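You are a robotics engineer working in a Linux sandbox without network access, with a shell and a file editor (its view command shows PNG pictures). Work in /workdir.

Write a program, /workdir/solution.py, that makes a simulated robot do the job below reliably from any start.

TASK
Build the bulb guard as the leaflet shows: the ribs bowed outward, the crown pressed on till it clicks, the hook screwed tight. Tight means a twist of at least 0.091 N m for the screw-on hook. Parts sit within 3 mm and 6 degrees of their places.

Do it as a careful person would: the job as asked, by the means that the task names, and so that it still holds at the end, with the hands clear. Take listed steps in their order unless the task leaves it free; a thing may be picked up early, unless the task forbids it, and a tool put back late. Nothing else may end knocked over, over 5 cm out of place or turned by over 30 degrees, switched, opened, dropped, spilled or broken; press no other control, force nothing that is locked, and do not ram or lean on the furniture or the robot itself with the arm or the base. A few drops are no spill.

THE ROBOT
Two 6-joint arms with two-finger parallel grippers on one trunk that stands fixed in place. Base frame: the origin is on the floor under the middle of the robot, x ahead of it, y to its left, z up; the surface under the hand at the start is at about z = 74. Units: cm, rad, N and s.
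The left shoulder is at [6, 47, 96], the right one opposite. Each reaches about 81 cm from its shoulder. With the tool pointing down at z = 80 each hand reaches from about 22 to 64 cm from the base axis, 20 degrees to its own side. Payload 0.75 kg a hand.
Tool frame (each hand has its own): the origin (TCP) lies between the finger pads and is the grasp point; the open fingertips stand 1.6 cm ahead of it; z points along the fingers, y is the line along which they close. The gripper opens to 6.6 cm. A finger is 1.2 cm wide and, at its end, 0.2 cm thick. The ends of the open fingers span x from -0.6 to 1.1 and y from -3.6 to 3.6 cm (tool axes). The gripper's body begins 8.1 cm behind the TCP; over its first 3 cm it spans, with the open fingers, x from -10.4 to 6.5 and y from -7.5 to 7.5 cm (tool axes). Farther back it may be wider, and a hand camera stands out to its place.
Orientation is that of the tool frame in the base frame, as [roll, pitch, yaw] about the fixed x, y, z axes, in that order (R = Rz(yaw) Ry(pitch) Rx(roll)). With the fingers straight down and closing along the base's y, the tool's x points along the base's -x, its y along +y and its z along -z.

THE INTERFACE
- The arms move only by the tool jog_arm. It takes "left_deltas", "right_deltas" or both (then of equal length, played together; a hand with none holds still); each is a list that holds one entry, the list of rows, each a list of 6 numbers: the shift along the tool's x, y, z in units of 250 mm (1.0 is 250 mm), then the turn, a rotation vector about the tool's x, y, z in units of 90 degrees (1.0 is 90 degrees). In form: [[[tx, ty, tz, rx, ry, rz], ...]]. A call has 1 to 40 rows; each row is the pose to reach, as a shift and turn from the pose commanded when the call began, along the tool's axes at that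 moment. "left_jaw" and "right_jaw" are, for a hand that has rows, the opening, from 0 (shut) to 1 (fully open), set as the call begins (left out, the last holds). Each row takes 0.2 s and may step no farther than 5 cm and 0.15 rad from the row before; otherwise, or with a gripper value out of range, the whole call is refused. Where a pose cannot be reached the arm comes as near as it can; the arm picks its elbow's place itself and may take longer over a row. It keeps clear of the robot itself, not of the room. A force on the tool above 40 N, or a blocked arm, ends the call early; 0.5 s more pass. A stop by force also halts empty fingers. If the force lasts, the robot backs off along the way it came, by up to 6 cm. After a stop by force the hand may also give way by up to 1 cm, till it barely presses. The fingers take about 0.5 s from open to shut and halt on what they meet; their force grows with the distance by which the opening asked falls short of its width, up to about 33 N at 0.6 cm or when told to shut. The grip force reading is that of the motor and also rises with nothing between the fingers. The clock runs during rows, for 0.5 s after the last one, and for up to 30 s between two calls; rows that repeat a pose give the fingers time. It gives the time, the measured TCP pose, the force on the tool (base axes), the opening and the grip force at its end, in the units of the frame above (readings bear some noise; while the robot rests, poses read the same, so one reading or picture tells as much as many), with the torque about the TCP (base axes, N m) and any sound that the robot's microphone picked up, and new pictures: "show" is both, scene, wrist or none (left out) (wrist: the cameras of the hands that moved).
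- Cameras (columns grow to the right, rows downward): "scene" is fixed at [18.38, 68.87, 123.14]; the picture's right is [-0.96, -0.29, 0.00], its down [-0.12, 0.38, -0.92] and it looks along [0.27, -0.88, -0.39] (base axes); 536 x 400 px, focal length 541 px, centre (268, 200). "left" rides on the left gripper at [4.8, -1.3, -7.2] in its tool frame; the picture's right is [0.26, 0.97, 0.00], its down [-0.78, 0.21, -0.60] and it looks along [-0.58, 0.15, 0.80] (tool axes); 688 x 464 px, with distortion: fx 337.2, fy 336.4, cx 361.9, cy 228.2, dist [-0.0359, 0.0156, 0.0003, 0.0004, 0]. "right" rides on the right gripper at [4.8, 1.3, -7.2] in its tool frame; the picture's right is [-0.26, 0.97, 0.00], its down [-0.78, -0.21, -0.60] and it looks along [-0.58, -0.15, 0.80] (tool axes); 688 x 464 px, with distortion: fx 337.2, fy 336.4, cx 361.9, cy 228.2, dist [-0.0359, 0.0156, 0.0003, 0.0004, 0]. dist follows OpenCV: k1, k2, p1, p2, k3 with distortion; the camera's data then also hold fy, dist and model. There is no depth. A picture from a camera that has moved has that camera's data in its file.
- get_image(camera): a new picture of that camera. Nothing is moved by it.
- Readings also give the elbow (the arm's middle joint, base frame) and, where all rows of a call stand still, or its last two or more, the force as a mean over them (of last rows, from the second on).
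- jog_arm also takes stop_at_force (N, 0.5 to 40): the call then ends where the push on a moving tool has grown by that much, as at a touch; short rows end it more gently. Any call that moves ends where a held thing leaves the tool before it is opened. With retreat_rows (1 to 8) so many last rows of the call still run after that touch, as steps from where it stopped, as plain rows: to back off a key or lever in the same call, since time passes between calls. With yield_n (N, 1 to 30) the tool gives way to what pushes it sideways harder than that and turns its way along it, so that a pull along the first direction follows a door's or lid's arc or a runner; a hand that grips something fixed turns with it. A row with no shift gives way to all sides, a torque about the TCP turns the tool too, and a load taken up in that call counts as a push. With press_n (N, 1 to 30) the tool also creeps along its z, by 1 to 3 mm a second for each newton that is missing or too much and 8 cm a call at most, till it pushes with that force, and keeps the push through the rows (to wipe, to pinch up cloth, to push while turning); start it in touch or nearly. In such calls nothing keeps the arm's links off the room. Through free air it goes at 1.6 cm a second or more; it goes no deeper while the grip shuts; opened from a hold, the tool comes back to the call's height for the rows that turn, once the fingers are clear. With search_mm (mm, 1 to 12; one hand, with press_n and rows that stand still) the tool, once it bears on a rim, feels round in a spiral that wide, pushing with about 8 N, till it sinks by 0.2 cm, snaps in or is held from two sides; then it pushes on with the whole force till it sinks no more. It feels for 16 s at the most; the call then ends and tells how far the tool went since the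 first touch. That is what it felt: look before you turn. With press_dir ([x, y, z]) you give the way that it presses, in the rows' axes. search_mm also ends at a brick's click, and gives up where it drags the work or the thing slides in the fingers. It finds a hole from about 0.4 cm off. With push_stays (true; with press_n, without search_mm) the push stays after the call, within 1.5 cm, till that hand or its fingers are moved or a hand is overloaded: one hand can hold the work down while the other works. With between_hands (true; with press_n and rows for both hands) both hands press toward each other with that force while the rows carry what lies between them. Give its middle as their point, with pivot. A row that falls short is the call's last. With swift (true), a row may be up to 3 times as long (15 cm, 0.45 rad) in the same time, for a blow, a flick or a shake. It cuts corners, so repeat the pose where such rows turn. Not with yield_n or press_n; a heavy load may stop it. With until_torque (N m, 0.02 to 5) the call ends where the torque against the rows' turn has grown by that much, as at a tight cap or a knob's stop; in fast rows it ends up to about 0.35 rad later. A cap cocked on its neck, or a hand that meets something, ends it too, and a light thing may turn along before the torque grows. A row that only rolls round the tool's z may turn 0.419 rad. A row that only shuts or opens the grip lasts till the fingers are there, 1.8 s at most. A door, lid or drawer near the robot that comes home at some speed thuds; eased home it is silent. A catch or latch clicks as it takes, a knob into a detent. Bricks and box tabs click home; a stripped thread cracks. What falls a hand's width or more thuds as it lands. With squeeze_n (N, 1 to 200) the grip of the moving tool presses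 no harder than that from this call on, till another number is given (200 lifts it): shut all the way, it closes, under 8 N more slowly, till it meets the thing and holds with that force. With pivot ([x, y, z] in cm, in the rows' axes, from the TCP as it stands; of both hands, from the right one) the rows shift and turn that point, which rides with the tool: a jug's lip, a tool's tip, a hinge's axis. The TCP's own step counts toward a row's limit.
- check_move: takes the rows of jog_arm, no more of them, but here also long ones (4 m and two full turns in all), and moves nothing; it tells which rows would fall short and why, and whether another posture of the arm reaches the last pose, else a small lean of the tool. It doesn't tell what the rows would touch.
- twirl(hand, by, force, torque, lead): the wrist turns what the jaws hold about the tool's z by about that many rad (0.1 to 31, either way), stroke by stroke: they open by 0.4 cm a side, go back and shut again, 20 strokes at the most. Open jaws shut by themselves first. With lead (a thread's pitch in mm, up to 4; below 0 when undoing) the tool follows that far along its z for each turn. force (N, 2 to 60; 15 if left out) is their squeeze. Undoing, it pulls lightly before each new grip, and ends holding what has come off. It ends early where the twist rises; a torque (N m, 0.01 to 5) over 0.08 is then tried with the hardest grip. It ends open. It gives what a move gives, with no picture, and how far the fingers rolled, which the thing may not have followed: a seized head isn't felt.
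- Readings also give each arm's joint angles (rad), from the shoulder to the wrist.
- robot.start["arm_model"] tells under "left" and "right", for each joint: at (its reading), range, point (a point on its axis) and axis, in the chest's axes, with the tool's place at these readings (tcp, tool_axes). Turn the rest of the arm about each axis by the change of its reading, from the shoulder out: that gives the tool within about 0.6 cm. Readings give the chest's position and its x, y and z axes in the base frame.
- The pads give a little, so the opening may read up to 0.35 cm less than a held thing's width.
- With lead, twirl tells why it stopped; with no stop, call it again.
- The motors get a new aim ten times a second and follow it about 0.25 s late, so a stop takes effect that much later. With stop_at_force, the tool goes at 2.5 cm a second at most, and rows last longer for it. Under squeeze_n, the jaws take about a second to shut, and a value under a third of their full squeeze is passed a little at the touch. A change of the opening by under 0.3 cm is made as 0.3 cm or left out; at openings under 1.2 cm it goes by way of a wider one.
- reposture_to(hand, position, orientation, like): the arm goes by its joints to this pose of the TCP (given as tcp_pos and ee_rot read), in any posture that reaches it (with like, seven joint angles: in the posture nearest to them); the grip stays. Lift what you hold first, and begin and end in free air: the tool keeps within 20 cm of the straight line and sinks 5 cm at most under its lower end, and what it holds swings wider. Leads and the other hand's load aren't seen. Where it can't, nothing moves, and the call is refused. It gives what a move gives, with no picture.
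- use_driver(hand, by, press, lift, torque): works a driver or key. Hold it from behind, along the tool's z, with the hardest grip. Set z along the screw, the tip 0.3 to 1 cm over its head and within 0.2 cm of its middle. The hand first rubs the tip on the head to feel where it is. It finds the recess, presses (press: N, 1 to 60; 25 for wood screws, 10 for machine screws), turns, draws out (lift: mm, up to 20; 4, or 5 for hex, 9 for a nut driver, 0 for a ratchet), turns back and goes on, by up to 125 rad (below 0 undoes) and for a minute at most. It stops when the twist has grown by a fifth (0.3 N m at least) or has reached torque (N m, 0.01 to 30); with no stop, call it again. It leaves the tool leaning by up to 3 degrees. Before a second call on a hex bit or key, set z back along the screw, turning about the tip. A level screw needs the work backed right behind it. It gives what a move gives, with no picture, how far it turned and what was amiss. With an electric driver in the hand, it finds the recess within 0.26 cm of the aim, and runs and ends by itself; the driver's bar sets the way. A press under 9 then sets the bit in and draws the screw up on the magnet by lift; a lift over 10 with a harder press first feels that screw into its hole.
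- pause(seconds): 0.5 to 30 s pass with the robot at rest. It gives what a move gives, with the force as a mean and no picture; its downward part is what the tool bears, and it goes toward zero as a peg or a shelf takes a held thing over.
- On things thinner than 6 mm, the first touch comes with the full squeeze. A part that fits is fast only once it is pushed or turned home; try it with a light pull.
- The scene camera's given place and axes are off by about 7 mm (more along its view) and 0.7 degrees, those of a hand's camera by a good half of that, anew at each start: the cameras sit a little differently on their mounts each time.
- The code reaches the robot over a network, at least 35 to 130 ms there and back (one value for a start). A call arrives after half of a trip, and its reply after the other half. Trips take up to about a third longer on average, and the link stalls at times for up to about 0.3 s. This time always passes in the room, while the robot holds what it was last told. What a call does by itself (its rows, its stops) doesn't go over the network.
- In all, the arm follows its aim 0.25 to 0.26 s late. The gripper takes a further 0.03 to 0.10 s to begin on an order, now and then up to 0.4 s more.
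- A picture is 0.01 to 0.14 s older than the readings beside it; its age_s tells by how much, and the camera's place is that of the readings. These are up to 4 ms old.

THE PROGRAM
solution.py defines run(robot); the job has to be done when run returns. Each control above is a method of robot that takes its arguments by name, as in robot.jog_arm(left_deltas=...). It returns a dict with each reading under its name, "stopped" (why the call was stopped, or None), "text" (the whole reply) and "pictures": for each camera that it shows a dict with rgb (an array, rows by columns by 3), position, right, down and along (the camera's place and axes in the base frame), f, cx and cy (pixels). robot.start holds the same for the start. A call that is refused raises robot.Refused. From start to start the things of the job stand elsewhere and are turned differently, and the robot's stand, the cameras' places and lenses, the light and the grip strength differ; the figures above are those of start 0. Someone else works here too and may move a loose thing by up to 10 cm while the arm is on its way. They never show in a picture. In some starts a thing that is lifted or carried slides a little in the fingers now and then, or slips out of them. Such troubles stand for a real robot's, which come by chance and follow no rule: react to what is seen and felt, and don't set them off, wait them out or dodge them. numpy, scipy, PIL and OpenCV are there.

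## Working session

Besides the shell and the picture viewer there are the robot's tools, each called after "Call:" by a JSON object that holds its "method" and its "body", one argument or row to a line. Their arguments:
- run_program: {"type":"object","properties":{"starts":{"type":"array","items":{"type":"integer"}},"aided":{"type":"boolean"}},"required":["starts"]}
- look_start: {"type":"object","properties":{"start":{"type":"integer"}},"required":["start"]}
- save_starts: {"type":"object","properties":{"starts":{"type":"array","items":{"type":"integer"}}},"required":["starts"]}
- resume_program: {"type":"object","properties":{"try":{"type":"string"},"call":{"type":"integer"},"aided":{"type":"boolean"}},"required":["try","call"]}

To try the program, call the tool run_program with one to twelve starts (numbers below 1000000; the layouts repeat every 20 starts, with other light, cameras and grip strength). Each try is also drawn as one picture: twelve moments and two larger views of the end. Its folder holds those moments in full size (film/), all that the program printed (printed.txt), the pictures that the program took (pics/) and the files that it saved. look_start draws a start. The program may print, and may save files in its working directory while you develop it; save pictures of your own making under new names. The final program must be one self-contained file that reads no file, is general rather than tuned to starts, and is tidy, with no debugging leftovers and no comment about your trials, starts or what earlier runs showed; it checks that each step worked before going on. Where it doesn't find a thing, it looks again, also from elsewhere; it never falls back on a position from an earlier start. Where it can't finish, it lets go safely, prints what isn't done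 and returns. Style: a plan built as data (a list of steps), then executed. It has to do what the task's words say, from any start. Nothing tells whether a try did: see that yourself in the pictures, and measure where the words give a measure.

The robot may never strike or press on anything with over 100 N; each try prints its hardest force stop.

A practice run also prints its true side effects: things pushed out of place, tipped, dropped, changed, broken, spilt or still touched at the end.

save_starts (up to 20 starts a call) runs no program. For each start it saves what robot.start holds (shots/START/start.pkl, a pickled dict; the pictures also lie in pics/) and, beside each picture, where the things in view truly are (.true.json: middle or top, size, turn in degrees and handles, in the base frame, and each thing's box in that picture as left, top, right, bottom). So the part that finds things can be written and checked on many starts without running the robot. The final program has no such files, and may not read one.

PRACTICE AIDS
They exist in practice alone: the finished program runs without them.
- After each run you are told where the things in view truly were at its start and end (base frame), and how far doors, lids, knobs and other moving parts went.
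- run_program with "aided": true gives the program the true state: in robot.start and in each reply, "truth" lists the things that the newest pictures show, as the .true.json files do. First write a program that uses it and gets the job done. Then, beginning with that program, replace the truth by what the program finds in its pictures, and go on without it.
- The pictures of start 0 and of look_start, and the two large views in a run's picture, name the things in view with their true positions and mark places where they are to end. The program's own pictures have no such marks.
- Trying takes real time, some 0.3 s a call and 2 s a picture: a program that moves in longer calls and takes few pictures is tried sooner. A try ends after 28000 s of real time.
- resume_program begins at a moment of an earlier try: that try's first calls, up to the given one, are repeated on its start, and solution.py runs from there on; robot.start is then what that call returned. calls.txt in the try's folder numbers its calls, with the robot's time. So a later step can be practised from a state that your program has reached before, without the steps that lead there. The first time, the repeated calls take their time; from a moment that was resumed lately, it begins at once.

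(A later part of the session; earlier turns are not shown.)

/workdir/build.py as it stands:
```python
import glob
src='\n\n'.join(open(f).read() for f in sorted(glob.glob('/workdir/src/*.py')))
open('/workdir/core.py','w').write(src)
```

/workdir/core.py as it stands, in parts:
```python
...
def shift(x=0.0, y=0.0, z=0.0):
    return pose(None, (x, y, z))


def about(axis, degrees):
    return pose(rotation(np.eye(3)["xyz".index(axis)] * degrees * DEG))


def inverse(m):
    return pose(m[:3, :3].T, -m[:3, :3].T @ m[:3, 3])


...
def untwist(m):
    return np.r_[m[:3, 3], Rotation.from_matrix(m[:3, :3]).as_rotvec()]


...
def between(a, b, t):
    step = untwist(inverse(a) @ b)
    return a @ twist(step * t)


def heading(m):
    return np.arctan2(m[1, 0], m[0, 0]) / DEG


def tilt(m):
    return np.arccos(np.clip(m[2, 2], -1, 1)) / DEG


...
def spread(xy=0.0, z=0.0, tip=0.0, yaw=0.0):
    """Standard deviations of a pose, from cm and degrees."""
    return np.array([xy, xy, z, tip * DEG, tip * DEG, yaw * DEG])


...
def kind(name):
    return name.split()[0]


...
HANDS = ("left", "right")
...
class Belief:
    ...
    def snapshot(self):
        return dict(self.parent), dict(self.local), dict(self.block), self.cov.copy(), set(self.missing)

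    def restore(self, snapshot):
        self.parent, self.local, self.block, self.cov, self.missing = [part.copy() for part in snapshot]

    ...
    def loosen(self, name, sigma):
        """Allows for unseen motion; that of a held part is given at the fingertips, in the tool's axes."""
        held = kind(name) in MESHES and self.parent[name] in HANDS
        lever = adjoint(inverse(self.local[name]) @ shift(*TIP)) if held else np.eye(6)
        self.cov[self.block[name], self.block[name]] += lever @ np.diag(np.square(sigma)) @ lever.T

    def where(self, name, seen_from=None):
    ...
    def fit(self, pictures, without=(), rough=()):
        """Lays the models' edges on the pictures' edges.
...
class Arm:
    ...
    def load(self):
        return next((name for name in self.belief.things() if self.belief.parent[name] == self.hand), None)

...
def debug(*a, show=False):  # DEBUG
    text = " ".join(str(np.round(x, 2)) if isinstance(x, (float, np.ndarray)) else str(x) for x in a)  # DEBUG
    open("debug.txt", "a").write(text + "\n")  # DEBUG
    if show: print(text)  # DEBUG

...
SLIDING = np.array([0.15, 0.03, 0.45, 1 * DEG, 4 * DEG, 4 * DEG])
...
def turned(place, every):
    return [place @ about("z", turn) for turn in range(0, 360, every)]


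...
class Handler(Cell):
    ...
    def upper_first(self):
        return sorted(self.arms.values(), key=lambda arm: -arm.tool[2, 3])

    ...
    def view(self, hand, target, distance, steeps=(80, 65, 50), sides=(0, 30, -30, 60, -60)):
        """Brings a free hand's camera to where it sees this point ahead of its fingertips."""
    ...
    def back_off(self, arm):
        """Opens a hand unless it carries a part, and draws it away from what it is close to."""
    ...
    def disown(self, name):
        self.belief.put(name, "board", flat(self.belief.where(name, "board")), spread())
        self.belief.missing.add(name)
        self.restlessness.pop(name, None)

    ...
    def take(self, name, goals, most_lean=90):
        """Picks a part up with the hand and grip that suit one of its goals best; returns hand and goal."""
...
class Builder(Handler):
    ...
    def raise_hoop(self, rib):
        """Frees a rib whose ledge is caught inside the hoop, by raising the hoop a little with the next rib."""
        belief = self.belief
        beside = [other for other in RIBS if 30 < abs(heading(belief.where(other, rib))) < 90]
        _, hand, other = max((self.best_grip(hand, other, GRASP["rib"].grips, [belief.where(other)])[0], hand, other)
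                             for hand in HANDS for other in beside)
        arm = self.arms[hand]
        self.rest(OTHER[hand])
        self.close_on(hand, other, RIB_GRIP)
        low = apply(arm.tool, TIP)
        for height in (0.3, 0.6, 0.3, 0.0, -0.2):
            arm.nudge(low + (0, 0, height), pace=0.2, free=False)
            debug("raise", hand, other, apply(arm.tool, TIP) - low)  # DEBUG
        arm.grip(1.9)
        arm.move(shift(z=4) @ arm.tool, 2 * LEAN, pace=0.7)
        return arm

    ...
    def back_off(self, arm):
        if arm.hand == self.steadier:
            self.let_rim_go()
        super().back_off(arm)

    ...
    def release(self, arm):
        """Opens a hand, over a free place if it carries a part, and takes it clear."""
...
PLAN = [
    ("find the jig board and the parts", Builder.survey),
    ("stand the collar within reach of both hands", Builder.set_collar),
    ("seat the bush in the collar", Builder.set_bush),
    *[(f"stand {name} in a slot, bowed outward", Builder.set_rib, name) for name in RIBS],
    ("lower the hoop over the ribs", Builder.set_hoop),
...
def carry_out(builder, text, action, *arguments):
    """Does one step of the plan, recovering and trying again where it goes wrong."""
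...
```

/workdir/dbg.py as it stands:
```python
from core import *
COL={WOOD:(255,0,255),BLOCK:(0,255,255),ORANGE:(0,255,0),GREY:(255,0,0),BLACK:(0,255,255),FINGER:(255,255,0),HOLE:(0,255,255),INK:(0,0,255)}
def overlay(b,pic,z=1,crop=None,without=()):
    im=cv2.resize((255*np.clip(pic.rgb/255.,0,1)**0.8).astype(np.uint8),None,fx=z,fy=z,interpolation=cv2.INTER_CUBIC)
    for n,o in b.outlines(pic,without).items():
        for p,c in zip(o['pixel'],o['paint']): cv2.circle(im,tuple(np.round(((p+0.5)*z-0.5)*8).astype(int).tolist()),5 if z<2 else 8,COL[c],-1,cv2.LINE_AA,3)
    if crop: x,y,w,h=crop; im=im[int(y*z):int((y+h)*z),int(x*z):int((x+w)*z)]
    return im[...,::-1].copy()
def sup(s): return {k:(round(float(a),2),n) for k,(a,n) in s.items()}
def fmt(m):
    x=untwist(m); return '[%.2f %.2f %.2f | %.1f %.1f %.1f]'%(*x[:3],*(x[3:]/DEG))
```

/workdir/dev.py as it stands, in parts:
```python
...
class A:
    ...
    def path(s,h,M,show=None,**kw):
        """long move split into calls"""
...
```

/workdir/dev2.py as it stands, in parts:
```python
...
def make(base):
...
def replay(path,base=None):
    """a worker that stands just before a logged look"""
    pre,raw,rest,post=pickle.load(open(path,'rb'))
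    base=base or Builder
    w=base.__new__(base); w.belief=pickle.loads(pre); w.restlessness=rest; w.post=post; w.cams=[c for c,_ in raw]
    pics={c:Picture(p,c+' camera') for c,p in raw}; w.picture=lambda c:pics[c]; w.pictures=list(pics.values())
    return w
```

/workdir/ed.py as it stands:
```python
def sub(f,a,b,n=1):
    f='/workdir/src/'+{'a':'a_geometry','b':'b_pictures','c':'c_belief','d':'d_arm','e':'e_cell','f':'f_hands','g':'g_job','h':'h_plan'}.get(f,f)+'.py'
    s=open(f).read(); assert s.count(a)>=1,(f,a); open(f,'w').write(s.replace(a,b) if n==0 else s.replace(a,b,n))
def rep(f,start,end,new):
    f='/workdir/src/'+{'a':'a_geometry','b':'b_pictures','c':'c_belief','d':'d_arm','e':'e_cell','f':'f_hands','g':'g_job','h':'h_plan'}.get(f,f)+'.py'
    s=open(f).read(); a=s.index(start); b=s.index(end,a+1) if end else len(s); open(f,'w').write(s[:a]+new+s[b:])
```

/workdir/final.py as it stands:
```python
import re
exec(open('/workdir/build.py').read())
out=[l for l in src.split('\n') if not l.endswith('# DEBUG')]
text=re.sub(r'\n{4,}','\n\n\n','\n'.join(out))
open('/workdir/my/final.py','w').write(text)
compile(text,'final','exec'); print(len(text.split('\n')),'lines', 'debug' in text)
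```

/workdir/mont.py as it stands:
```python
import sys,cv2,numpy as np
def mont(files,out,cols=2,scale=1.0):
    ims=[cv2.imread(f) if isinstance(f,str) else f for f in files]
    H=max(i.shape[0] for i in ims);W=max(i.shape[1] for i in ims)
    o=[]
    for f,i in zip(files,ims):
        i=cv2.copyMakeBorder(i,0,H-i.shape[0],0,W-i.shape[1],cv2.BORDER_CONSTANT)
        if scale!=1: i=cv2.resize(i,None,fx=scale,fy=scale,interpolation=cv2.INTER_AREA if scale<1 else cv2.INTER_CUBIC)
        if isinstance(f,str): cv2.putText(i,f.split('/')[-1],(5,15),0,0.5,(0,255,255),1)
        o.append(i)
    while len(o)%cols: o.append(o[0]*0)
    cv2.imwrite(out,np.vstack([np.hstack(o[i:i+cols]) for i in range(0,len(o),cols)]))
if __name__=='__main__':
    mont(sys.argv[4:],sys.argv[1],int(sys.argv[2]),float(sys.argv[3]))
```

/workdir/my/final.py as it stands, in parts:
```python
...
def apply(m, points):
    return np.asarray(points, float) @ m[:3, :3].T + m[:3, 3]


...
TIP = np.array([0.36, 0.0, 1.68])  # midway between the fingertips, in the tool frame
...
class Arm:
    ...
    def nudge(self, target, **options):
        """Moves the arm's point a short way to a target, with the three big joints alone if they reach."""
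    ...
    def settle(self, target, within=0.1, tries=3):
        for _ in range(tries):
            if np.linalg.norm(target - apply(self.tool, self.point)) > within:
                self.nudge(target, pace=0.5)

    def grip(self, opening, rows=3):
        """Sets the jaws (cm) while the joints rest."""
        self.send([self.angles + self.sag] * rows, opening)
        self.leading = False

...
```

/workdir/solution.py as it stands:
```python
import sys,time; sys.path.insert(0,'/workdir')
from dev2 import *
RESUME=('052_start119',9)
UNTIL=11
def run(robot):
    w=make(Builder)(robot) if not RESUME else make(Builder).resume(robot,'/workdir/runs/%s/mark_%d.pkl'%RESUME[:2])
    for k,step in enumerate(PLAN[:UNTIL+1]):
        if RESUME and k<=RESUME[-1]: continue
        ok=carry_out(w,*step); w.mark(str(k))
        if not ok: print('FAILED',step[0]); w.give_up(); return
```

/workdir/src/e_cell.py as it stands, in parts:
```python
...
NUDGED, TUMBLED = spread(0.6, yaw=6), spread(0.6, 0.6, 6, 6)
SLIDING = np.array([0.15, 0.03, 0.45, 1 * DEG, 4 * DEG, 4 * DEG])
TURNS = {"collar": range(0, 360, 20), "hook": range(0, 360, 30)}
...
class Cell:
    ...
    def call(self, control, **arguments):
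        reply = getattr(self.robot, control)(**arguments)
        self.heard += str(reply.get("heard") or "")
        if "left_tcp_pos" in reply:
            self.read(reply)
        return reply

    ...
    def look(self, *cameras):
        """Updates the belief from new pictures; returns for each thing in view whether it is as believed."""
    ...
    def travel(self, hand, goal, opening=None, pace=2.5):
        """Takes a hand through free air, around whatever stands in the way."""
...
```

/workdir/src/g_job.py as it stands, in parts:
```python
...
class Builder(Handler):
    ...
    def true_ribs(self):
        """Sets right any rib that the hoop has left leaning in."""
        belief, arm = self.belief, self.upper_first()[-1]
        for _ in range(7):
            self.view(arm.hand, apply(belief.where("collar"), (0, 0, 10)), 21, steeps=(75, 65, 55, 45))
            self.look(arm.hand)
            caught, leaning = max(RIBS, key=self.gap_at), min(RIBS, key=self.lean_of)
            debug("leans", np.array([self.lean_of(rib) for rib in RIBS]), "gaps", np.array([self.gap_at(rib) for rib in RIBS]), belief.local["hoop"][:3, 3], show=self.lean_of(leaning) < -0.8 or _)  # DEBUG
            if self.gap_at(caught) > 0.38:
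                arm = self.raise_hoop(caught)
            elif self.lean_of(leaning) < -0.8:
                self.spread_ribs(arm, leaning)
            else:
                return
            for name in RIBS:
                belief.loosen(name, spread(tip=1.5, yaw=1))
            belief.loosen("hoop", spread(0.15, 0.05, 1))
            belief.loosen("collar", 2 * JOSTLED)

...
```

```bash
cd /workdir && sed -i 's/self.gap_at(caught) > 0.38/self.gap_at(caught) > 0.46/' src/g_job.py && python3 build.py; cut -c1-150 runs/055_start119/debug.txt; cat > t24.py <<'E'
from dev2 import *
import glob
for f in sorted(glob.glob('runs/%s/l[0-9]*.pkl'%sys.argv[1])):
    n=int(f[-8:-4])
    if not int(sys.argv[2])<=n<=int(sys.argv[3]): continue
    pre,raw,rest,b=pickle.load(open(f,'rb')); C=b.where('collar')
    print(n,[c for c,_ in raw],C[:3,3],'%.1f %.1f'%(heading(C),tilt(C)))
E
python3 t24.py 055_start119 0 999
```

```text
leans [ 0.29  1.99 -1.86 -1.06 -0.9   0.66] gaps [0.08 0.04 0.56 0.09 0.09 0.06] [ 0.18 -0.09  7.01]
raise left rib 2 [-0.04  0.05 -0.03]
raise left rib 2 [-0.11  0.13  0.06]
raise left rib 2 [ 0.13 -0.12  0.57]
raise left rib 2 [-0.02 -0.01 -0.05]
raise left rib 2 [ 0.09 -0.11 -0.06]
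leans [ 0.89  2.03 -0.82 -0.65 -1.05  0.22] gaps [0.07 0.07 0.38 0.08 0.07 0.04] [ 0.14 -0.15  7.04]
trace rib 3 None True 0.86 [-0.01 -0.01 -0.    0.6   2.8   0.68] call 465
spread [0.04 0.02 0.01]
leans [0.68 1.1  1.01 0.09 0.07 0.47] gaps [0.07 0.07 0.05 0.07 0.05 0.03] [ 0.04 -0.07  7.02]
sink crown right 0 aim [-0.07  0.  ] landed [0.04 0.12 0.33] seen [0.04 0.08 0.3 ] tilt [-0.48  0.41 -0.6 ] mouth [-0.03  0.08] call 522
push 6 [-1.4 -2.4  8.1] None
crown press 6 snap [0.   0.08 0.07]
440 ['left'] [34.87 -0.9  76.03] 143.8 0.0
443 ['left'] [34.87 -0.92 76.04] 143.7 0.0
448 ['left'] [34.86 -0.94 76.03] 143.7 0.0
451 ['left'] [34.86 -0.94 76.04] 143.7 0.0
462 ['left'] [35.   -1.07 76.03] 144.1 0.0
465 ['left'] [35.01 -1.08 76.03] 143.9 0.0
471 ['left'] [35.02 -1.08 76.04] 143.9 0.0
482 ['left'] [35.   -1.1  76.03] 144.1 0.0
488 ['right'] [35.02 -1.09 76.03] 144.1 0.0
491 ['right'] [35.02 -1.09 76.03] 144.1 0.0
494 ['right'] [35.02 -1.09 76.03] 144.1 0.0
498 ['right'] [35.02 -1.09 76.03] 144.1 0.0
501 ['right'] [34.99 -1.09 76.03] 144.2 0.0
510 ['right', 'left'] [35.01 -1.07 76.  ] 144.2 0.0
515 ['right', 'left'] [35.02 -1.07 76.  ] 144.2 0.0
522 ['right', 'left'] [35.03 -1.09 76.  ] 144.4 0.0
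528 ['right'] [34.91 -1.26 75.99] 144.7 0.0
```

```bash
cd /workdir && cat > e6.py <<'E'
from ed import *
rep('g','        for height in (0.3, 0.6, 0.3, 0.0, -0.2):','        arm.grip(1.9)','''        for height in (0.55, 0.0):
            arm.settle(low + (0, 0, height), 0.18, 4)
            debug("raise", hand, other, apply(arm.tool, TIP) - low, show=True)  # DEBUG
        arm.nudge(low - (0, 0, 0.2), pace=0.2, free=False)
''')
E
PYTHONPATH=/workdir python3 e6.py && python3 final.py && cp my/final.py solution.py
```

```text
2050 lines False
```

Call:
{"method": "run_program", "body": {
  "starts": [138,150,136]
}}

```text
start 138: the program ran to its end; ended at 1356 s after 812 calls; force stops 0; side effects: none; picture: runs/056_start138/film.png
truly, at the start (base frame, cm): guard collar middle [43.4, 0.6, 76.9], turned -89.0 degrees; holder bush middle [35.7, 13.5, 77.3], turned -89.0 degrees; curved guard rib middle [38.8, 21.0, 82.9], turned 1.0 degrees; curved guard rib middle [38.7, 27.2, 82.9], turned 1.0 degrees; curved guard rib middle [38.6, 33.4, 82.9], turned 1.0 degrees; curved guard rib middle [38.4, -20.0, 82.9], turned 1.0 degrees; curved guard rib middle [38.5, -26.2, 82.9], turned 1.0 degrees; curved guard rib middle [38.6, -32.4, 82.9], turned 1.0 degrees; guard hoop middle [50.6, 19.7, 76.8], turned -89.0 degrees; guard crown middle [52.1, -16.3, 77.7], turned -89.0 degrees; screw-on hook middle [36.6, -12.1, 78.9], turned -89.0 degrees; bulb guard jig board middle [43.4, 0.6, 75.6], turned -89.0 degrees
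truly, at the end (base frame, cm): guard collar middle [33.4, 1.7, 76.9], turned -168.0 degrees; holder bush middle [33.3, 1.7, 77.7], turned -107.0 degrees; curved guard rib middle [37.7, 2.6, 83.2], turned 12.0 degrees; curved guard rib middle [34.7, 5.9, 83.2], turned 73.0 degrees; curved guard rib middle [30.5, 4.9, 83.2], turned 133.0 degrees; curved guard rib middle [36.3, -1.5, 83.2], turned -49.0 degrees; curved guard rib middle [32.1, -2.4, 83.2], turned -108.0 degrees; curved guard rib middle [29.2, 0.8, 83.2], turned -167.0 degrees; guard hoop middle [33.4, 1.7, 83.8], turned -172.0 degrees; guard crown middle [33.4, 1.7, 90.8], turned 164.0 degrees; screw-on hook middle [33.4, 1.7, 94.3], turned -163.0 degrees; bulb guard jig board middle [43.4, 0.6, 75.6], turned -89.0 degrees
press the crown on till it clicks: the right arm cannot reach [33.  2. 93.]
The bulb guard is built.

start 150: the program ran to its end; ended at 1273 s after 782 calls; force stops 0; side effects: none; picture: runs/056_start150/film.png
truly, at the start (base frame, cm): guard collar middle [49.7, 1.3, 76.9], turned -90.0 degrees; holder bush middle [42.2, 14.3, 77.3], turned -90.0 degrees; curved guard rib middle [45.4, 21.8, 82.9], turned 0.0 degrees; curved guard rib middle [45.4, 28.0, 82.9], turned 0.0 degrees; curved guard rib middle [45.5, 34.2, 82.9], turned 0.0 degrees; curved guard rib middle [44.3, -19.2, 82.9], turned 0.0 degrees; curved guard rib middle [44.3, -25.4, 82.9], turned 0.0 degrees; curved guard rib middle [44.3, -31.6, 82.9], turned 0.0 degrees; guard hoop middle [57.2, 20.3, 76.8], turned -90.0 degrees; guard crown middle [58.1, -15.7, 77.7], turned -90.0 degrees; screw-on hook middle [42.6, -11.2, 78.9], turned -90.0 degrees; bulb guard jig board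 middle [49.7, 1.3, 75.6], turned -90.0 degrees; bulb guard leaflet middle [80.0, -0.3, 87.3], turned -100.0 degrees
truly, at the end (base frame, cm): guard collar middle [38.1, -2.4, 76.9], turned -112.0 degrees; holder bush middle [38.2, -2.4, 77.7], turned 70.0 degrees; curved guard rib middle [42.4, -1.9, 83.2], turned 7.0 degrees; curved guard rib middle [39.7, 1.6, 83.2], turned 68.0 degrees; curved guard rib middle [35.4, 1.0, 83.2], turned 129.0 degrees; curved guard rib middle [40.8, -5.8, 83.2], turned -52.0 degrees; curved guard rib middle [36.5, -6.5, 83.2], turned -110.0 degrees; curved guard rib middle [33.8, -3.0, 83.2], turned -170.0 degrees; guard hoop middle [38.1, -2.4, 83.8], turned -168.0 degrees; guard crown middle [38.1, -2.4, 90.8], turned -82.0 degrees; screw-on hook middle [38.0, -2.4, 94.3], turned 165.0 degrees
The bulb guard is built.

start 136: the program ran to its end; ended at 1276 s after 717 calls; force stops 0; side effects: none; picture: runs/056_start136/film.png
truly, at the start (base frame, cm): guard collar middle [42.7, -4.1, 76.9], turned -90.0 degrees; holder bush middle [35.2, 8.9, 77.3], turned -90.0 degrees; curved guard rib middle [38.4, 16.4, 82.9], turned 0.0 degrees; curved guard rib middle [38.5, 22.6, 82.9], turned 0.0 degrees; curved guard rib middle [38.5, 28.8, 82.9], turned 0.0 degrees; curved guard rib middle [37.3, -24.6, 82.9], turned 0.0 degrees; curved guard rib middle [37.3, -30.8, 82.9], turned 0.0 degrees; curved guard rib middle [37.3, -37.0, 82.9], turned 0.0 degrees; guard hoop middle [50.2, 14.9, 76.8], turned -90.0 degrees; guard crown middle [51.1, -21.1, 77.7], turned -90.0 degrees; screw-on hook middle [35.6, -16.6, 78.9], turned -90.0 degrees; bulb guard jig board middle [42.7, -4.1, 75.6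], turned -90.0 degrees; bulb guard leaflet middle [71.7, 5.8, 87.3], turned -89.0 degrees
truly, at the end (base frame, cm): guard collar middle [34.0, -0.9, 76.9], turned -102.0 degrees; holder bush middle [33.9, -1.0, 77.7], turned -102.0 degrees; curved guard rib middle [38.1, 0.4, 83.2], turned 17.0 degrees; curved guard rib middle [34.9, 3.3, 83.2], turned 79.0 degrees; curved guard rib middle [30.7, 2.0, 83.2], turned 140.0 degrees; curved guard rib middle [37.2, -3.9, 83.2], turned -43.0 degrees; curved guard rib middle [33.1, -5.2, 83.2], turned -103.0 degrees; curved guard rib middle [29.8, -2.3, 83.2], turned -162.0 degrees; guard hoop middle [34.0, -0.9, 83.8], turned -158.0 degrees; guard crown middle [34.0, -0.9, 90.8], turned -131.0 degrees; screw-on hook middle [33.9, -0.9, 94.3], turned -177.0 degrees; bulb guard jig board middle [42.7, -4.1, 75.6], turned -90.0 degrees
The bulb guard is built.
```

```bash
cd /workdir && cp -r src my/src_056 && cat my/drops.py; sed -n 28,42p runs/052_start113/calls.txt | cut -c1-200; for s in 2 3 5 10; do echo == $s; cut -c1-160 runs/047_start$s/printed.txt | grep -v '^ \|Trace' | head -12; done
```

```text
import sys,time,traceback; sys.path.insert(0,'/workdir')
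from dev2 import *
def stiffness(w):
    arm=w.arms['right']; rng=np.random.default_rng(0); X=[];Y=[]
    q0=arm.angles.copy()
    for k in range(14):
        aim=q0+arm.sag+rng.uniform(-1,1,6)*[.003,.012,.005,.002,.006,.003]
        r=arm.send([aim]*5)
        tool,axes,pts=arm.chain.links(arm.angles)
        F=np.array(r['right_ft_force']);T=np.array(r['right_wrist_torque'])
        tau=np.cross(axes,(tool[:3,3]-pts)/100)@F+axes@T
        X.append(aim-arm.angles);Y.append(tau)
    X,Y=np.array(X),np.array(Y)
    print('K',[ (round(np.polyfit(X[:,j],Y[:,j],1)[0],1),round(np.corrcoef(X[:,j],Y[:,j])[0,1],2)) for j in range(6)])
def run(robot):
    rng=np.random.default_rng(int(robot.start['pictures']['scene']['rgb'].sum()))
    class W(make(Builder)):
        count=None
        def call(s,control,**a):
            hand=[h for h in HANDS if h+'_deltas' in a]
            if s.count is not None and control=='jog_arm' and s.arms[hand[0]].load and len(a[hand[0]+'_deltas'][0])>2:
                s.count-=1
                if s.count<0:
                    h=hand[0]; s.count=None; rows=a[h+'_deltas'][0]; name=s.arms[h].load
                    a[h+'_deltas']=[rows[:rng.integers(len(rows)//3+1,len(rows)+1)]]
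                    super().call(control,**a)
                    print('\nDROP',name,'from',s.belief.where(name,'board')[:3,3],'call',s.n)
                    super().call('jog_arm',**{h+'_deltas':[[[0]*6]*4],h+'_jaw':min(1,(s.arms[h].opening+1.2)/6.6)})
                    super().call('jog_arm',**{h+'_deltas':[[[0]*6]*4],h+'_jaw':0})
                    s.arms[h].reposture(s.arms[h].angles)
                    super().call('get_image',camera='scene')
                    for t in s.truth['things'] if isinstance(s.truth,dict) else s.truth:
                        if kind(name) in t['name'] and (t['tilt']>6 or kind(name)!='rib'): print('  true',apply(inverse(s.belief.where('board')),t['centre']),t['yaw'],t['tilt'],t['foot_top_z'])
                    raise Trouble('dropped')
            return super().call(control,**a)
    w=W(robot)
    for k,step in enumerate(PLAN[:9]):
        if k==1: stiffness(w)
        if k==2: continue
        if k>=3: w.count=int(rng.integers(0,5))
        try: ok=carry_out(w,*step)
        except Exception: traceback.print_exc(file=sys.stdout); return
        w.count=None; w.mark(str(k))
        if not ok and w.belief.missing:
            w.lost=list(w.belief.missing)
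            for n in w.lost: w.belief.missing.discard(n); w.belief.put(n,'board',shift(0,0,-60),spread())
        elif not ok: print('FAILED'); return
28 116.3 s jog_arm
29 118.0 s jog_arm
30 118.8 s jog_arm
31 118.9 s get_image
32 124.1 s jog_arm
33 124.9 s jog_arm
34 125.0 s get_image
35 153.7 s jog_arm
36 154.9 s jog_arm
37 155.0 s get_image
38 187.2 s jog_arm
39 189.5 s jog_arm
40 190.7 s jog_arm
41 193.5 s jog_arm
42 197.8 s jog_arm
== 2
M0@18 K [(np.float64(-2.4), np.float64(-0.02)), (np.float64(-24.5), np.float64(-0.73)), (np.float64(-36.6), np.float64(-0.31)), (np.float64(-23.4), np.float64(-
M1@59 
DROP rib 1 from [-7.49  9.55  7.6 ] call 78
stand rib 1 in a slot, bowed outward: dropped
found rib 1 board [18.18  3.38  0.27] 82.76 view 0
stand rib 1 in a slot, bowed outward: the right hand did not get the rib 1 (opening 0.0 cm)
stand rib 1 in a slot, bowed outward: the right arm cannot reach [63. -5. 79.]
stand rib 1 in a slot, bowed outward: the right hand has no free way to [63. -5. 83.]
stand rib 1 in a slot, bowed outward: the right arm cannot reach [63. -5. 79.]
stand rib 1 in a slot, bowed outward: the right arm cannot reach [63. -5. 79.]
M3@151 FAILED
== 3
M0@18 K [(np.float64(-18.8), np.float64(-0.19)), (np.float64(-21.3), np.float64(-0.68)), (np.float64(-62.9), np.float64(-0.71)), (np.float64(8.5), np.float64(0.
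M1@82 
DROP rib 1 from [-10.14  19.81   3.63] call 98
stand rib 1 in a slot, bowed outward: dropped
found rib 1 board [16.87 12.48 -0.1 ] 90.13 view 0
stand rib 1 in a slot, bowed outward: the left hand did not get the rib 1 (opening 0.0 cm)
stand rib 1 in a slot, bowed outward: the rib 1 is not where it was
found rib 1 board [ 5.5  22.19  1.72] 87.7 view 1
trace rib 1 left False 0.7 [0. 0. 0. 0. 0. 0.] call 168
trace rib 1 left True 0.75 [-0.04  0.03 -1.02  1.14  0.64 -6.09] call 174
trace rib 1 right True 0.78 [ 0.14 -1.57 -0.21 -6.91  0.01  8.73] call 183
stand rib 1 in a slot, bowed outward: the rib 1 is not where it was let go
== 5
M0@18 K [(np.float64(-56.9), np.float64(-0.62)), (np.float64(-15.4), np.float64(-0.52)), (np.float64(-101.0), np.float64(-0.6)), (np.float64(7.4), np.float64(0.
M1@84 
DROP rib 1 from [-10.12  20.83   3.56] call 101
stand rib 1 in a slot, bowed outward: dropped
found rib 1 board [17.48 15.96 -0.17] 91.17 view 0
stand rib 1 in a slot, bowed outward: the left hand did not get the rib 1 (opening 0.0 cm)
stand rib 1 in a slot, bowed outward: the left hand did not get the rib 1 (opening 0.0 cm)
stand rib 1 in a slot, bowed outward: the left hand did not get the rib 1 (opening 0.0 cm)
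stand rib 1 in a slot, bowed outward: no hand has a grip on the rib 1
stand rib 1 in a slot, bowed outward: no hand has a grip on the rib 1
M3@165 FAILED
== 10
M0@18 K [(np.float64(-23.6), np.float64(-0.22)), (np.float64(-17.8), np.float64(-0.47)), (np.float64(-149.9), np.float64(-0.83)), (np.float64(-19.0), np.float64
M1@87 
DROP rib 1 from [-9.07  0.2   2.82] call 107
stand rib 1 in a slot, bowed outward: dropped
trace rib 1 left False 0.7 [0. 0. 0. 0. 0. 0.] call 116
found rib 1 board [18.77 -4.04  0.29] 91.78 view 0
stand rib 1 in a slot, bowed outward: no hand has a grip on the rib 1
stand rib 1 in a slot, bowed outward: no hand has a grip on the rib 1
stand rib 1 in a slot, bowed outward: no hand has a grip on the rib 1
stand rib 1 in a slot, bowed outward: no hand has a grip on the rib 1
stand rib 1 in a slot, bowed outward: no hand has a grip on the rib 1
M3@132 FAILED
```

```bash
cd /workdir && ls runs/047_start{2,3,5,10} | grep -E '^o0(0[89]|1[012])' | tr '\n' ' '; python3 mont.py my/m1.jpg 3 0.36 runs/052_start113/o0031_r.jpg runs/052_start113/o0034_r.jpg $(ls runs/047_start2/o0*.jpg | awk -F/o0 '$2+0>80' | head -1) $(ls runs/047_start3/o0*.jpg | awk -F/o0 '$2+0>100' | head -1) $(ls runs/047_start5/o0*.jpg | awk -F/o0 '$2+0>103' | head -1) $(ls runs/047_start10/o0*.jpg | awk -F/o0 '$2+0>117' | head -1)
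```

```text
o0081_l.jpg o0086_l.jpg o0090_l.jpg o0093_l.jpg o0096_l.jpg o0100_l.jpg o0103_l.jpg o0106_l.jpg o0116_l.jpg o0123_l.jpg o0088_l.jpg o0093_r.jpg o0099_r.jpg o0105_r.jpg o0114_r.jpg o0119_r.jpg o0127_r.jpg o0081_l.jpg o0085_l.jpg o0090_l.jpg o0093_l.jpg o0097_l.jpg o0108_l.jpg o0111_l.jpg o0117_l.jpg o0122_l.jpg o0083_l.jpg o0087_l.jpg o0092_l.jpg o0096_l.jpg o0100_l.jpg o0111_l.jpg o0114_l.jpg o0117_l.jpg o0120_l.jpg o0129_l.jpg 
```

View /workdir/my/m1.jpg

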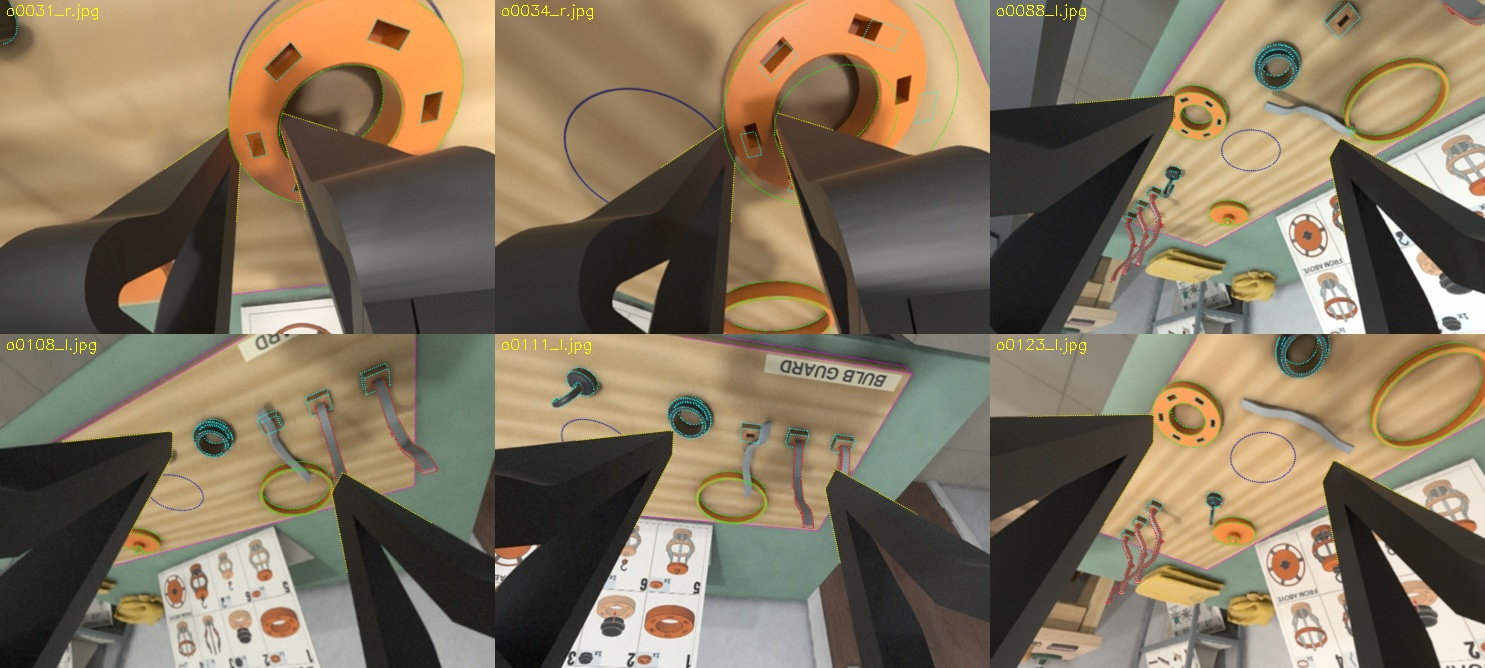

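```bash
cd /workdir && grep -HE "shifted in|let go|lost the|left the tool|slip|thud|not where it was$" runs/0{3[5-9],4[0-68],5}*/printed.txt | grep -v Trace | cut -c6-190 | head -30; python3 - <<'E'
from dev2 import *
w=replay('runs/052_start113/l0034.pkl'); b=w.belief; p=w.pictures
loc=b.local['collar']; print(fmt(loc), b.opening)
before=b.snapshot()
for ax in 'xy':
  for tip in (-40,-27,-17,-8,8,17,27,40):
    for dz in (0.3,0.9):
      b.restore(before); b.local['collar']=shift(*TIP)@about(ax,tip)@shift(*-TIP)@shift(z=dz)@loc; b.loosen('collar',SLIDING*np.array([1,3,1,4,1,1]))
      s=b.fit(p,rough=[(['collar'],26)])
      if s['collar'][0]>0.7: print(ax,tip,dz,s['collar'],untwist(inverse(shift(*TIP))@b.local['collar']@inverse(loc)@shift(*TIP))/spread(1,1,1,1))
E
```

```text
038_start2/printed.txt:   call 582 jog_arm stopped in row 2 (right hand): the held thing left the tool; c=m {}
039_start10/printed.txt:core.Trouble: the hook is not where it was
039_start2/printed.txt:core.Trouble: the crown is not where it was
039_start5/printed.txt:core.Trouble: the hook is not where it was
044_start0/printed.txt:M10@374 start the hook on the crown's stud: the hook has shifted in the fingers
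044_start0/printed.txt:start the hook on the crown's stud: the hook has shifted in the fingers
044_start0/printed.txt:start the hook on the crown's stud: the hook has shifted in the fingers
044_start0/printed.txt:start the hook on the crown's stud: the hook has shifted in the fingers
045_start32/printed.txt:start the hook on the crown's stud: the hook has shifted in the fingers
045_start32/printed.txt:start the hook on the crown's stud: the hook has shifted in the fingers
045_start32/printed.txt:start the hook on the crown's stud: the hook has shifted in the fingers
045_start34/printed.txt:M0@13 M1@57 M2@88 M3@116 M4@146 M5@201 M6@240 M7@278 M8@313 M9@338    call 349 jog_arm stopped in row 9 (right hand): the held thing left the tool; c=m {'heard':
045_start34/printed.txt:press the crown on till it clicks: the right arm was stopped: stopped in row 9 (right hand): the held thing left the tool; the commanded pose is now the measured
046_start40/printed.txt:M0@18 stand the collar within reach of both hands: the collar is not where it was
046_start50/printed.txt:press the crown on till it clicks: the collar is not where it was
048_start103/printed.txt:M0@18 stand the collar within reach of both hands: the collar is not where it was
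052_start113/printed.txt:stand the collar within reach of both hands: the collar has shifted in the fingers
052_start116/printed.txt:start the hook on the crown's stud: the hook is not where it was
052_start117/printed.txt:M6@359 M7@398 M8@456 lower the hoop over the ribs: the hoop is not where it was
052_start118/printed.txt:start the hook on the crown's stud: the hook is not where it was
052_start130/printed.txt:start the hook on the crown's stud: the collar is not where it was let go
[0.34 2.94 2.15 | -45.4 -174.0 -0.1] {'left': 6.59, 'right': 1.8}
x 8 0.3 (np.float64(0.9398663697104677), 449) [-0.01 -0.12  0.68  8.56 -0.18 -0.46]
x 8 0.9 (np.float64(0.9466666666666667), 450) [-0.01 -0.12  0.69  8.47 -0.17 -0.45]
x 17 0.3 (np.float64(0.9330357142857143), 448) [-0.02 -0.12  0.66  8.75 -0.26 -0.47]
x 17 0.9 (np.float64(0.9377777777777778), 450) [-0.02 -0.12  0.67  8.61 -0.2  -0.48]
y -17 0.9 (np.float64(0.9280898876404494), 445) [-0.01 -0.12  0.7   8.4  -0.35 -0.4 ]
y -8 0.3 (np.float64(0.9373601789709173), 447) [-0.02 -0.12  0.69  8.46 -0.24 -0.45]
y -8 0.9 (np.float64(0.9394618834080718), 446) [-0.01 -0.12  0.69  8.44 -0.26 -0.43]
y 8 0.3 (np.float64(0.9373601789709173), 447) [-0.02 -0.12  0.69  8.44 -0.08 -0.48]
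y 8 0.9 (np.float64(0.9394618834080718), 446) [-0.01 -0.12  0.69  8.39 -0.08 -0.47]
y 17 0.3 (np.float64(0.941834451901566), 447) [-0.02 -0.12  0.69  8.38  0.03 -0.48]
y 17 0.9 (np.float64(0.9369369369369369), 444) [-0.02 -0.12  0.69  8.37  0.05 -0.5 ]
```

```bash
cd /workdir && grep -A4 "left the tool" runs/045_start34/printed.txt | cut -c1-260 | head -8; sed -i 's/^SLIDING = np.array(\[0.15, 0.03, 0.45, 1 \* DEG/SLIDING = np.array([0.15, 0.06, 0.45, 3 * DEG/' src/e_cell.py && python3 build.py && cat > my/drop2.py <<'E'
import sys,time,traceback; sys.path.insert(0,'/workdir')
from dev2 import *
def run(robot):
    rng=np.random.default_rng(int(robot.start['pictures']['scene']['rgb'].sum()))
    w=make(Builder)(robot); b=w.belief; w.keep=False
    carry_out(w,*PLAN[0]); carry_out(w,*PLAN[1]); print()
    TOP=dict(bush=3.4,hoop=15.5,crown=15.6,hook=18.2,rib=3.3)
    for name in ['hook','crown','bush','hoop','rib 1','rib 4','rib 2','rib 5','rib 3','rib 6']:
      try:
        w.keep=False
        end=b.where('collar')@shift(z=TOP[kind(name)])
        if kind(name)=='rib':
            side=1 if int(name[-1])<4 else -1
            end=shift(*end[:3,3])@about('z',side*(30+60*((int(name[-1])-1)%3)))@shift(3)
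        hand,goal=w.take(name,[end] if kind(name)=='rib' else turned(end,60))
        arm=w.arms[hand]; t=rng.uniform(.15,.75)
        w.travel(hand,shift(z=1)@between(arm.tool,goal@b.where(hand,name),t))
        at=b.where(name,'board')[:3,3]; arm.grip(arm.opening+1.5,rows=5); w.disown(name)
        w.rest(hand); w.call('get_image',camera='scene')
        cand=[(np.linalg.norm(apply(inverse(b.where('board')),x['centre'])[:2]-at[:2]),k,x) for k,x in enumerate(w.truth['things'] if isinstance(w.truth,dict) else w.truth) if kind(name) in x['name'] and (kind(name)!='rib' or x['tilt']>15)]
        cand=[c for c in cand if not any(np.linalg.norm(np.subtract(c[2]['centre'],o))<0.3 for o in getattr(w,'old',[]))]
        if not cand: print(name,'from',at,'not in scene'); continue
        x=min(cand)[2]; w.old=getattr(w,'old',[])+[x['centre']]
        for h in HANDS: w.view(h,np.array(x['centre'],float),30,(55,45,65,35),(0,30,-30))
        w.keep=True; w.look(*HANDS)
        print(name,'from',at,'to',apply(inverse(b.where('board')),x['centre']),x['yaw'],x['tilt'],np.array(x['foot_top_z'])-76.1,'look',w.n)
        for h in HANDS: w.rest(h)
      except Trouble as e:
        print(name,e)
        for a in w.upper_first():
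            try: w.back_off(a); w.release(a)
            except Trouble: pass
E
cp my/drop2.py solution.py
```

```text
M0@13 M1@57 M2@88 M3@116 M4@146 M5@201 M6@240 M7@278 M8@313 M9@338    call 349 jog_arm stopped in row 9 (right hand): the held thing left the tool; c=m {'heard': 'thud'}
press the crown on till it clicks: the right arm was stopped: stopped in row 9 (right hand): the held thing left the tool; the commanded pose is now the measured one
press the crown on till it clicks: the crown did not click
   call 410 jog_arm None {'heard': 'snap'}
M10@415 pull 1 0.59 3.09 3.1
M11@475    call 558 jog_arm stopped in row 19 (right hand): the torque grew by the amount asked; c=m {}
```

Call:
{"method": "run_program", "body": {
  "starts": [2,3,5,8],
  "aided": true
}}

```text
start 2: the program ran to its end; ended at 620 s after 302 calls; force stops 0; side effects: none; picture: runs/057_start2/film.png
truly, at the start (base frame, cm): guard collar middle [43.1, -0.6, 76.9], turned -92.0 degrees; holder bush middle [36.0, 12.6, 77.3], turned -92.0 degrees; curved guard rib middle [39.4, 20.0, 82.9], turned -2.0 degrees; curved guard rib middle [39.6, 26.2, 82.9], turned -2.0 degrees; curved guard rib middle [39.8, 32.4, 82.9], turned -2.0 degrees; curved guard rib middle [37.2, -21.0, 82.9], turned -2.0 degrees; curved guard rib middle [37.0, -27.2, 82.9], turned -2.0 degrees; curved guard rib middle [36.9, -33.4, 82.9], turned -2.0 degrees; guard hoop middle [51.1, 18.1, 76.8], turned -92.0 degrees; guard crown middle [51.1, -17.9, 77.7], turned -92.0 degrees; screw-on hook middle [35.7, -13.0, 78.9], turned -92.0 degrees; bulb guard jig board middle [43.1, -0.6, 75.6], turned -92.0 degrees; bulb guard leaflet middle [73.3, 5.2, 87.3], turned -93.0 degrees
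truly, at the end (base frame, cm): guard collar middle [32.6, 0.9, 76.9], turned -32.0 degrees; holder bush middle [35.9, 12.7, 77.3], turned -92.0 degrees; curved guard rib middle [44.8, 11.9, 77.4], turned 97.0 degrees; curved guard rib middle [42.0, 21.0, 76.6], turned 122.0 degrees; curved guard rib middle [39.2, 22.8, 77.6], turned 154.0 degrees; curved guard rib middle [43.1, -15.4, 78.8], turned 115.0 degrees; curved guard rib middle [35.9, -15.0, 77.8], turned -68.0 degrees; curved guard rib middle [30.1, -17.4, 77.8], turned -101.0 degrees; guard hoop middle [44.5, 12.2, 76.8], turned -102.0 degrees; guard crown middle [43.8, -11.2, 77.7], turned -125.0 degrees; screw-on hook middle [35.3, -8.3, 78.9], turned -37.0 degrees; bulb guard jig board middle [43.1, -0.6, 75.6], turned -92.0 degrees

   call 63 jog_arm None {'heard': 'thud'}
hook from [-7.97 -8.23  8.59] to [-8.45 -7.91  2.86] -53.0 0 [0.  5.6] look 71
crown from [  0.93 -10.6    7.13] to [  0.53 -10.08   1.66] -125.0 0 [0.  3.3] look 97
bush the left hand did not get the bush (opening 4.53 cm)
hoop from [ 1.07 12.86  7.77] to [ 0.32 13.33  0.82] -102.0 0 [0.  1.4] look 143
rib 1 from [-6.63 16.69  3.14] to [ 0.65 13.04  1.41] 97.0 88 [-0.2  2.9] look 169
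rib 4 from [-7.28 -9.18  3.81] to [ -0.17 -14.51   2.82] 99.0 117 [-1.9  7.3] look 195
rib 2 from [-8.79 14.16  3.57] to [-2.45 22.02  0.62] 122.0 90 [0. 1.] look 221
rib 5 from [-9.71 -7.98  3.8 ] to [ -7.15 -14.19   1.83] -68.0 67 [-2.5  5.9] look 247
rib 3 from [-9.31 18.05  3.75] to [-5.33 23.71  1.62] 154.0 97 [-0.1  3. ] look 273
rib 6 from [-11.23 -10.05   3.9 ] to [-12.85 -16.82   1.82] -101.0 67 [-2.5  5.9] look 300

start 3: the program ran to its end; ended at 721 s after 331 calls; force stops 0; side effects: none; picture: runs/057_start3/film.png
truly, at the start (base frame, cm): guard collar middle [44.8, 10.8, 76.9], turned -91.0 degrees; holder bush middle [37.6, 23.9, 77.3], turned -91.0 degrees; curved guard rib middle [40.9, 31.4, 82.9], turned -1.0 degrees; curved guard rib middle [41.1, 37.6, 82.9], turned -1.0 degrees; curved guard rib middle [41.2, 43.8, 82.9], turned -1.0 degrees; curved guard rib middle [39.2, -9.6, 82.9], turned -1.0 degrees; curved guard rib middle [39.0, -15.8, 82.9], turned -1.0 degrees; curved guard rib middle [38.9, -22.0, 82.9], turned -1.0 degrees; guard hoop middle [52.7, 29.6, 76.8], turned -91.0 degrees; guard crown middle [53.0, -6.4, 77.7], turned -91.0 degrees; screw-on hook middle [37.6, -1.6, 78.9], turned -91.0 degrees; bulb guard jig board middle [44.8, 10.8, 75.6], turned -91.0 degrees; bulb guard leaflet middle [77.2, 1.7, 87.3], turned -79.0 degrees
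truly, at the end (base frame, cm): guard collar middle [34.1, -0.3, 76.9], turned -91.0 degrees; holder bush middle [37.0, 14.7, 77.3], turned -149.0 degrees; curved guard rib middle [45.5, 17.5, 77.5], turned 8.0 degrees; curved guard rib middle [42.8, 27.7, 77.8], turned 36.0 degrees; curved guard rib middle [42.9, 37.2, 77.8], turned 37.0 degrees; curved guard rib middle [45.8, -9.5, 77.2], turned -116.0 degrees; curved guard rib middle [39.7, -15.1, 77.8], turned -46.0 degrees; curved guard rib middle [33.5, -15.7, 77.8], turned -92.0 degrees; guard hoop middle [42.0, 18.5, 78.1], turned -38.0 degrees; guard crown middle [39.8, -2.3, 78.6], turned -74.0 degrees; screw-on hook middle [35.5, 6.8, 78.9], turned 101.0 degrees; bulb guard jig board middle [44.8, 10.8, 75.6], turned -91.0 degrees

   call 89 jog_arm None {'heard': 'thud'}
hook from [-9.28 -4.17 12.09] to [-9.5  -4.44  3.01] 101.0 0 [0.  5.6] look 97
crown from [ -5.05 -13.18  12.21] to [ -5.1  -13.47   2.67] -74.0 13 [-0.4  5.5] look 123
bush from [-7.99  3.79  3.63] to [-8.23  3.48  1.4 ] -149.0 0 [0.  2.5] look 151
hoop from [-3.26  7.6   7.46] to [-3.36  7.25  2.17] -38.0 13 [-0.3  4.3] look 179
rib 1 from [-6.85  8.75  3.63] to [0.26 6.4  1.56] 11.0 92 [-0.5  3.3] look 205
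rib 4 from [ -7.55 -16.54   3.26] to [  1.02 -20.54   1.26] -116.0 97 [-0.8  3. ] look 230
rib 2 from [-8.12 12.57  3.53] to [-2.6  16.62  1.86] 36.0 67 [-2.5  5.9] look 254
rib 5 from [ -8.91 -20.81   3.36] to [ -4.98 -26.2    1.87] -46.0 67 [-2.5  5.9] look 280
rib 3 from [-8.25 21.85  3.35] to [-2.66 26.15  1.86] 37.0 67 [-2.5  5.9] look 304
rib 6 from [-10.75 -19.6    3.81] to [-11.18 -26.89   1.87] -92.0 67 [-2.5  5.9] look 329

start 5: the program ran to its end; ended at 765 s after 346 calls; force stops 0; side effects: none; picture: runs/057_start5/film.png
truly, at the start (base frame, cm): guard collar middle [41.9, 15.1, 76.9], turned -90.0 degrees; holder bush middle [34.3, 28.1, 77.3], turned -90.0 degrees; curved guard rib middle [37.5, 35.6, 82.9], turned 0.0 degrees; curved guard rib middle [37.4, 41.8, 82.9], turned 0.0 degrees; curved guard rib middle [37.4, 48.0, 82.9], turned 0.0 degrees; curved guard rib middle [36.7, -5.4, 82.9], turned 0.0 degrees; curved guard rib middle [36.7, -11.6, 82.9], turned 0.0 degrees; curved guard rib middle [36.7, -17.8, 82.9], turned 0.0 degrees; guard hoop middle [49.3, 34.1, 76.8], turned -90.0 degrees; guard crown middle [50.5, -1.9, 77.7], turned -90.0 degrees; screw-on hook middle [34.9, 2.5, 78.9], turned -90.0 degrees; bulb guard jig board middle [41.9, 15.1, 75.6], turned -90.0 degrees; bulb guard leaflet middle [70.0, 9.6, 87.3], turned -91.0 degrees
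truly, at the end (base frame, cm): guard collar middle [32.6, 0.7, 76.9], turned -30.0 degrees; holder bush middle [34.2, 23.5, 77.3], turned -115.0 degrees; curved guard rib middle [42.3, 16.7, 77.8], turned 18.0 degrees; curved guard rib middle [41.4, 35.5, 77.8], turned 21.0 degrees; curved guard rib middle [31.9, 30.8, 76.6], turned -5.0 degrees; curved guard rib middle [42.3, -8.2, 76.6], turned 52.0 degrees; curved guard rib middle [38.5, -10.8, 77.6], turned 123.0 degrees; curved guard rib middle [39.1, -17.8, 77.6], turned 124.0 degrees; guard hoop middle [44.7, 28.3, 76.8], turned -72.0 degrees; guard crown middle [39.0, -0.1, 78.6], turned -71.0 degrees; screw-on hook middle [32.3, 9.1, 78.9], turned 107.0 degrees; bulb guard jig board middle [41.9, 15.1, 75.6], turned -90.0 degrees

   call 88 jog_arm None {'heard': 'thud'}
hook from [-9.59 -5.91 10.97] to [-9.5  -6.18  2.82] 107.0 0 [0.  5.6] look 96
   call 118 jog_arm None {'heard': 'thud'}
crown from [ -3.07 -15.28  11.59] to [ -2.98 -15.42   2.55] -71.0 12 [-0.3  5.4] look 126
bush from [-7.61  8.41  3.28] to [-7.49  8.18  1.29] -115.0 0 [0.  2.5] look 152
hoop from [ 3.03 13.22  5.02] to [ 3.11 12.81  0.77] -72.0 0 [0.  1.4] look 179
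rib 1 from [-6.46 -0.71  3.92] to [0.55 1.23 1.77] 18.0 67 [-2.5  5.9] look 207
rib 4 from [ -6.81 -17.19   3.8 ] to [  0.23 -23.66   0.6 ] 52.0 90 [0. 1.] look 236
rib 2 from [-7.13 17.69  3.54] to [-0.17 19.94  1.8 ] 22.0 67 [-2.5  5.9] look 264
rib 5 from [ -8.79 -19.98   3.72] to [ -3.6  -26.21   1.6 ] 123.0 103 [-1.6  4.6] look 292
rib 3 from [-9.26  9.04  3.74] to [-9.64 15.45  0.61] -5.0 90 [0. 1.] look 318
rib 6 from [ -9.04 -27.01   3.22] to [ -3.16 -33.26   1.62] 124.0 103 [-1.6  4.6] look 344

start 8: the program ran to its end; ended at 651 s after 310 calls; force stops 0; side effects: none; picture: runs/057_start8/film.png
truly, at the start (base frame, cm): guard collar middle [44.7, -2.0, 76.9], turned -92.0 degrees; holder bush middle [37.6, 11.2, 77.3], turned -92.0 degrees; curved guard rib middle [41.0, 18.6, 82.9], turned -2.0 degrees; curved guard rib middle [41.2, 24.8, 82.9], turned -2.0 degrees; curved guard rib middle [41.4, 31.0, 82.9], turned -2.0 degrees; curved guard rib middle [38.8, -22.4, 82.9], turned -2.0 degrees; curved guard rib middle [38.6, -28.6, 82.9], turned -2.0 degrees; curved guard rib middle [38.4, -34.8, 82.9], turned -2.0 degrees; guard hoop middle [52.7, 16.7, 76.8], turned -92.0 degrees; guard crown middle [52.6, -19.3, 77.7], turned -92.0 degrees; screw-on hook middle [37.3, -14.4, 78.9], turned -92.0 degrees; bulb guard jig board middle [44.7, -2.0, 75.6], turned -92.0 degrees
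truly, at the end (base frame, cm): guard collar middle [34.2, -0.4, 76.9], turned -32.0 degrees; holder bush middle [35.2, 5.5, 77.5], turned -10.0 degrees; curved guard rib middle [47.3, 13.3, 77.6], turned -79.0 degrees; curved guard rib middle [44.8, 18.3, 77.8], turned 33.0 degrees; curved guard rib middle [42.8, 30.2, 77.8], turned 25.0 degrees; curved guard rib middle [40.6, -14.2, 76.6], turned 48.0 degrees; curved guard rib middle [41.8, -25.1, 77.6], turned 155.0 degrees; curved guard rib middle [40.2, -29.8, 77.6], turned 168.0 degrees; guard hoop middle [46.8, 11.2, 76.8], turned -126.0 degrees; guard crown middle [47.8, -14.9, 77.7], turned -84.0 degrees; screw-on hook middle [35.9, -8.4, 78.9], turned -38.0 degrees; bulb guard jig board middle [44.7, -2.0, 75.6], turned -92.0 degrees

   call 57 jog_arm None {'heard': 'thud'}
hook from [-8.46 -6.51 10.71] to [-8.94 -6.58  3.01] -38.0 0 [0.  5.6] look 65
crown from [  3.61 -12.84   5.42] to [  3.23 -12.78   1.72] -84.0 0 [0.  3.3] look 91
bush from [-9.75  7.19  3.49] to [-9.9   7.23  1.51] -10.0 6 [-0.1  2.9] look 117
hoop from [ 1.81 13.26  7.2 ] to [ 1.57 13.23  0.79] -126.0 0 [0.  1.4] look 148
rib 1 from [-6.88 14.45  3.46] to [ 2.03 15.33  1.61] -79.0 86 [-0.5  3.5] look 175
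rib 4 from [-7.6  -9.47  3.52] to [ -3.93 -12.32   0.59] 48.0 90 [0. 1.] look 202
rib 2 from [-8.04 17.89  3.51] to [-0.57 20.26  1.78] 33.0 67 [-2.5  5.9] look 229
rib 5 from [ -8.75 -18.13   3.35] to [ -2.46 -23.21   1.58] 155.0 103 [-1.6  4.6] look 256
rib 3 from [-7.82 26.57  3.19] to [-2.87 32.07  1.8 ] 25.0 67 [-2.5  5.9] look 282
rib 6 from [ -8.43 -26.9    3.33] to [ -3.98 -27.98   1.6 ] 168.0 103 [-1.6  4.6] look 308
```

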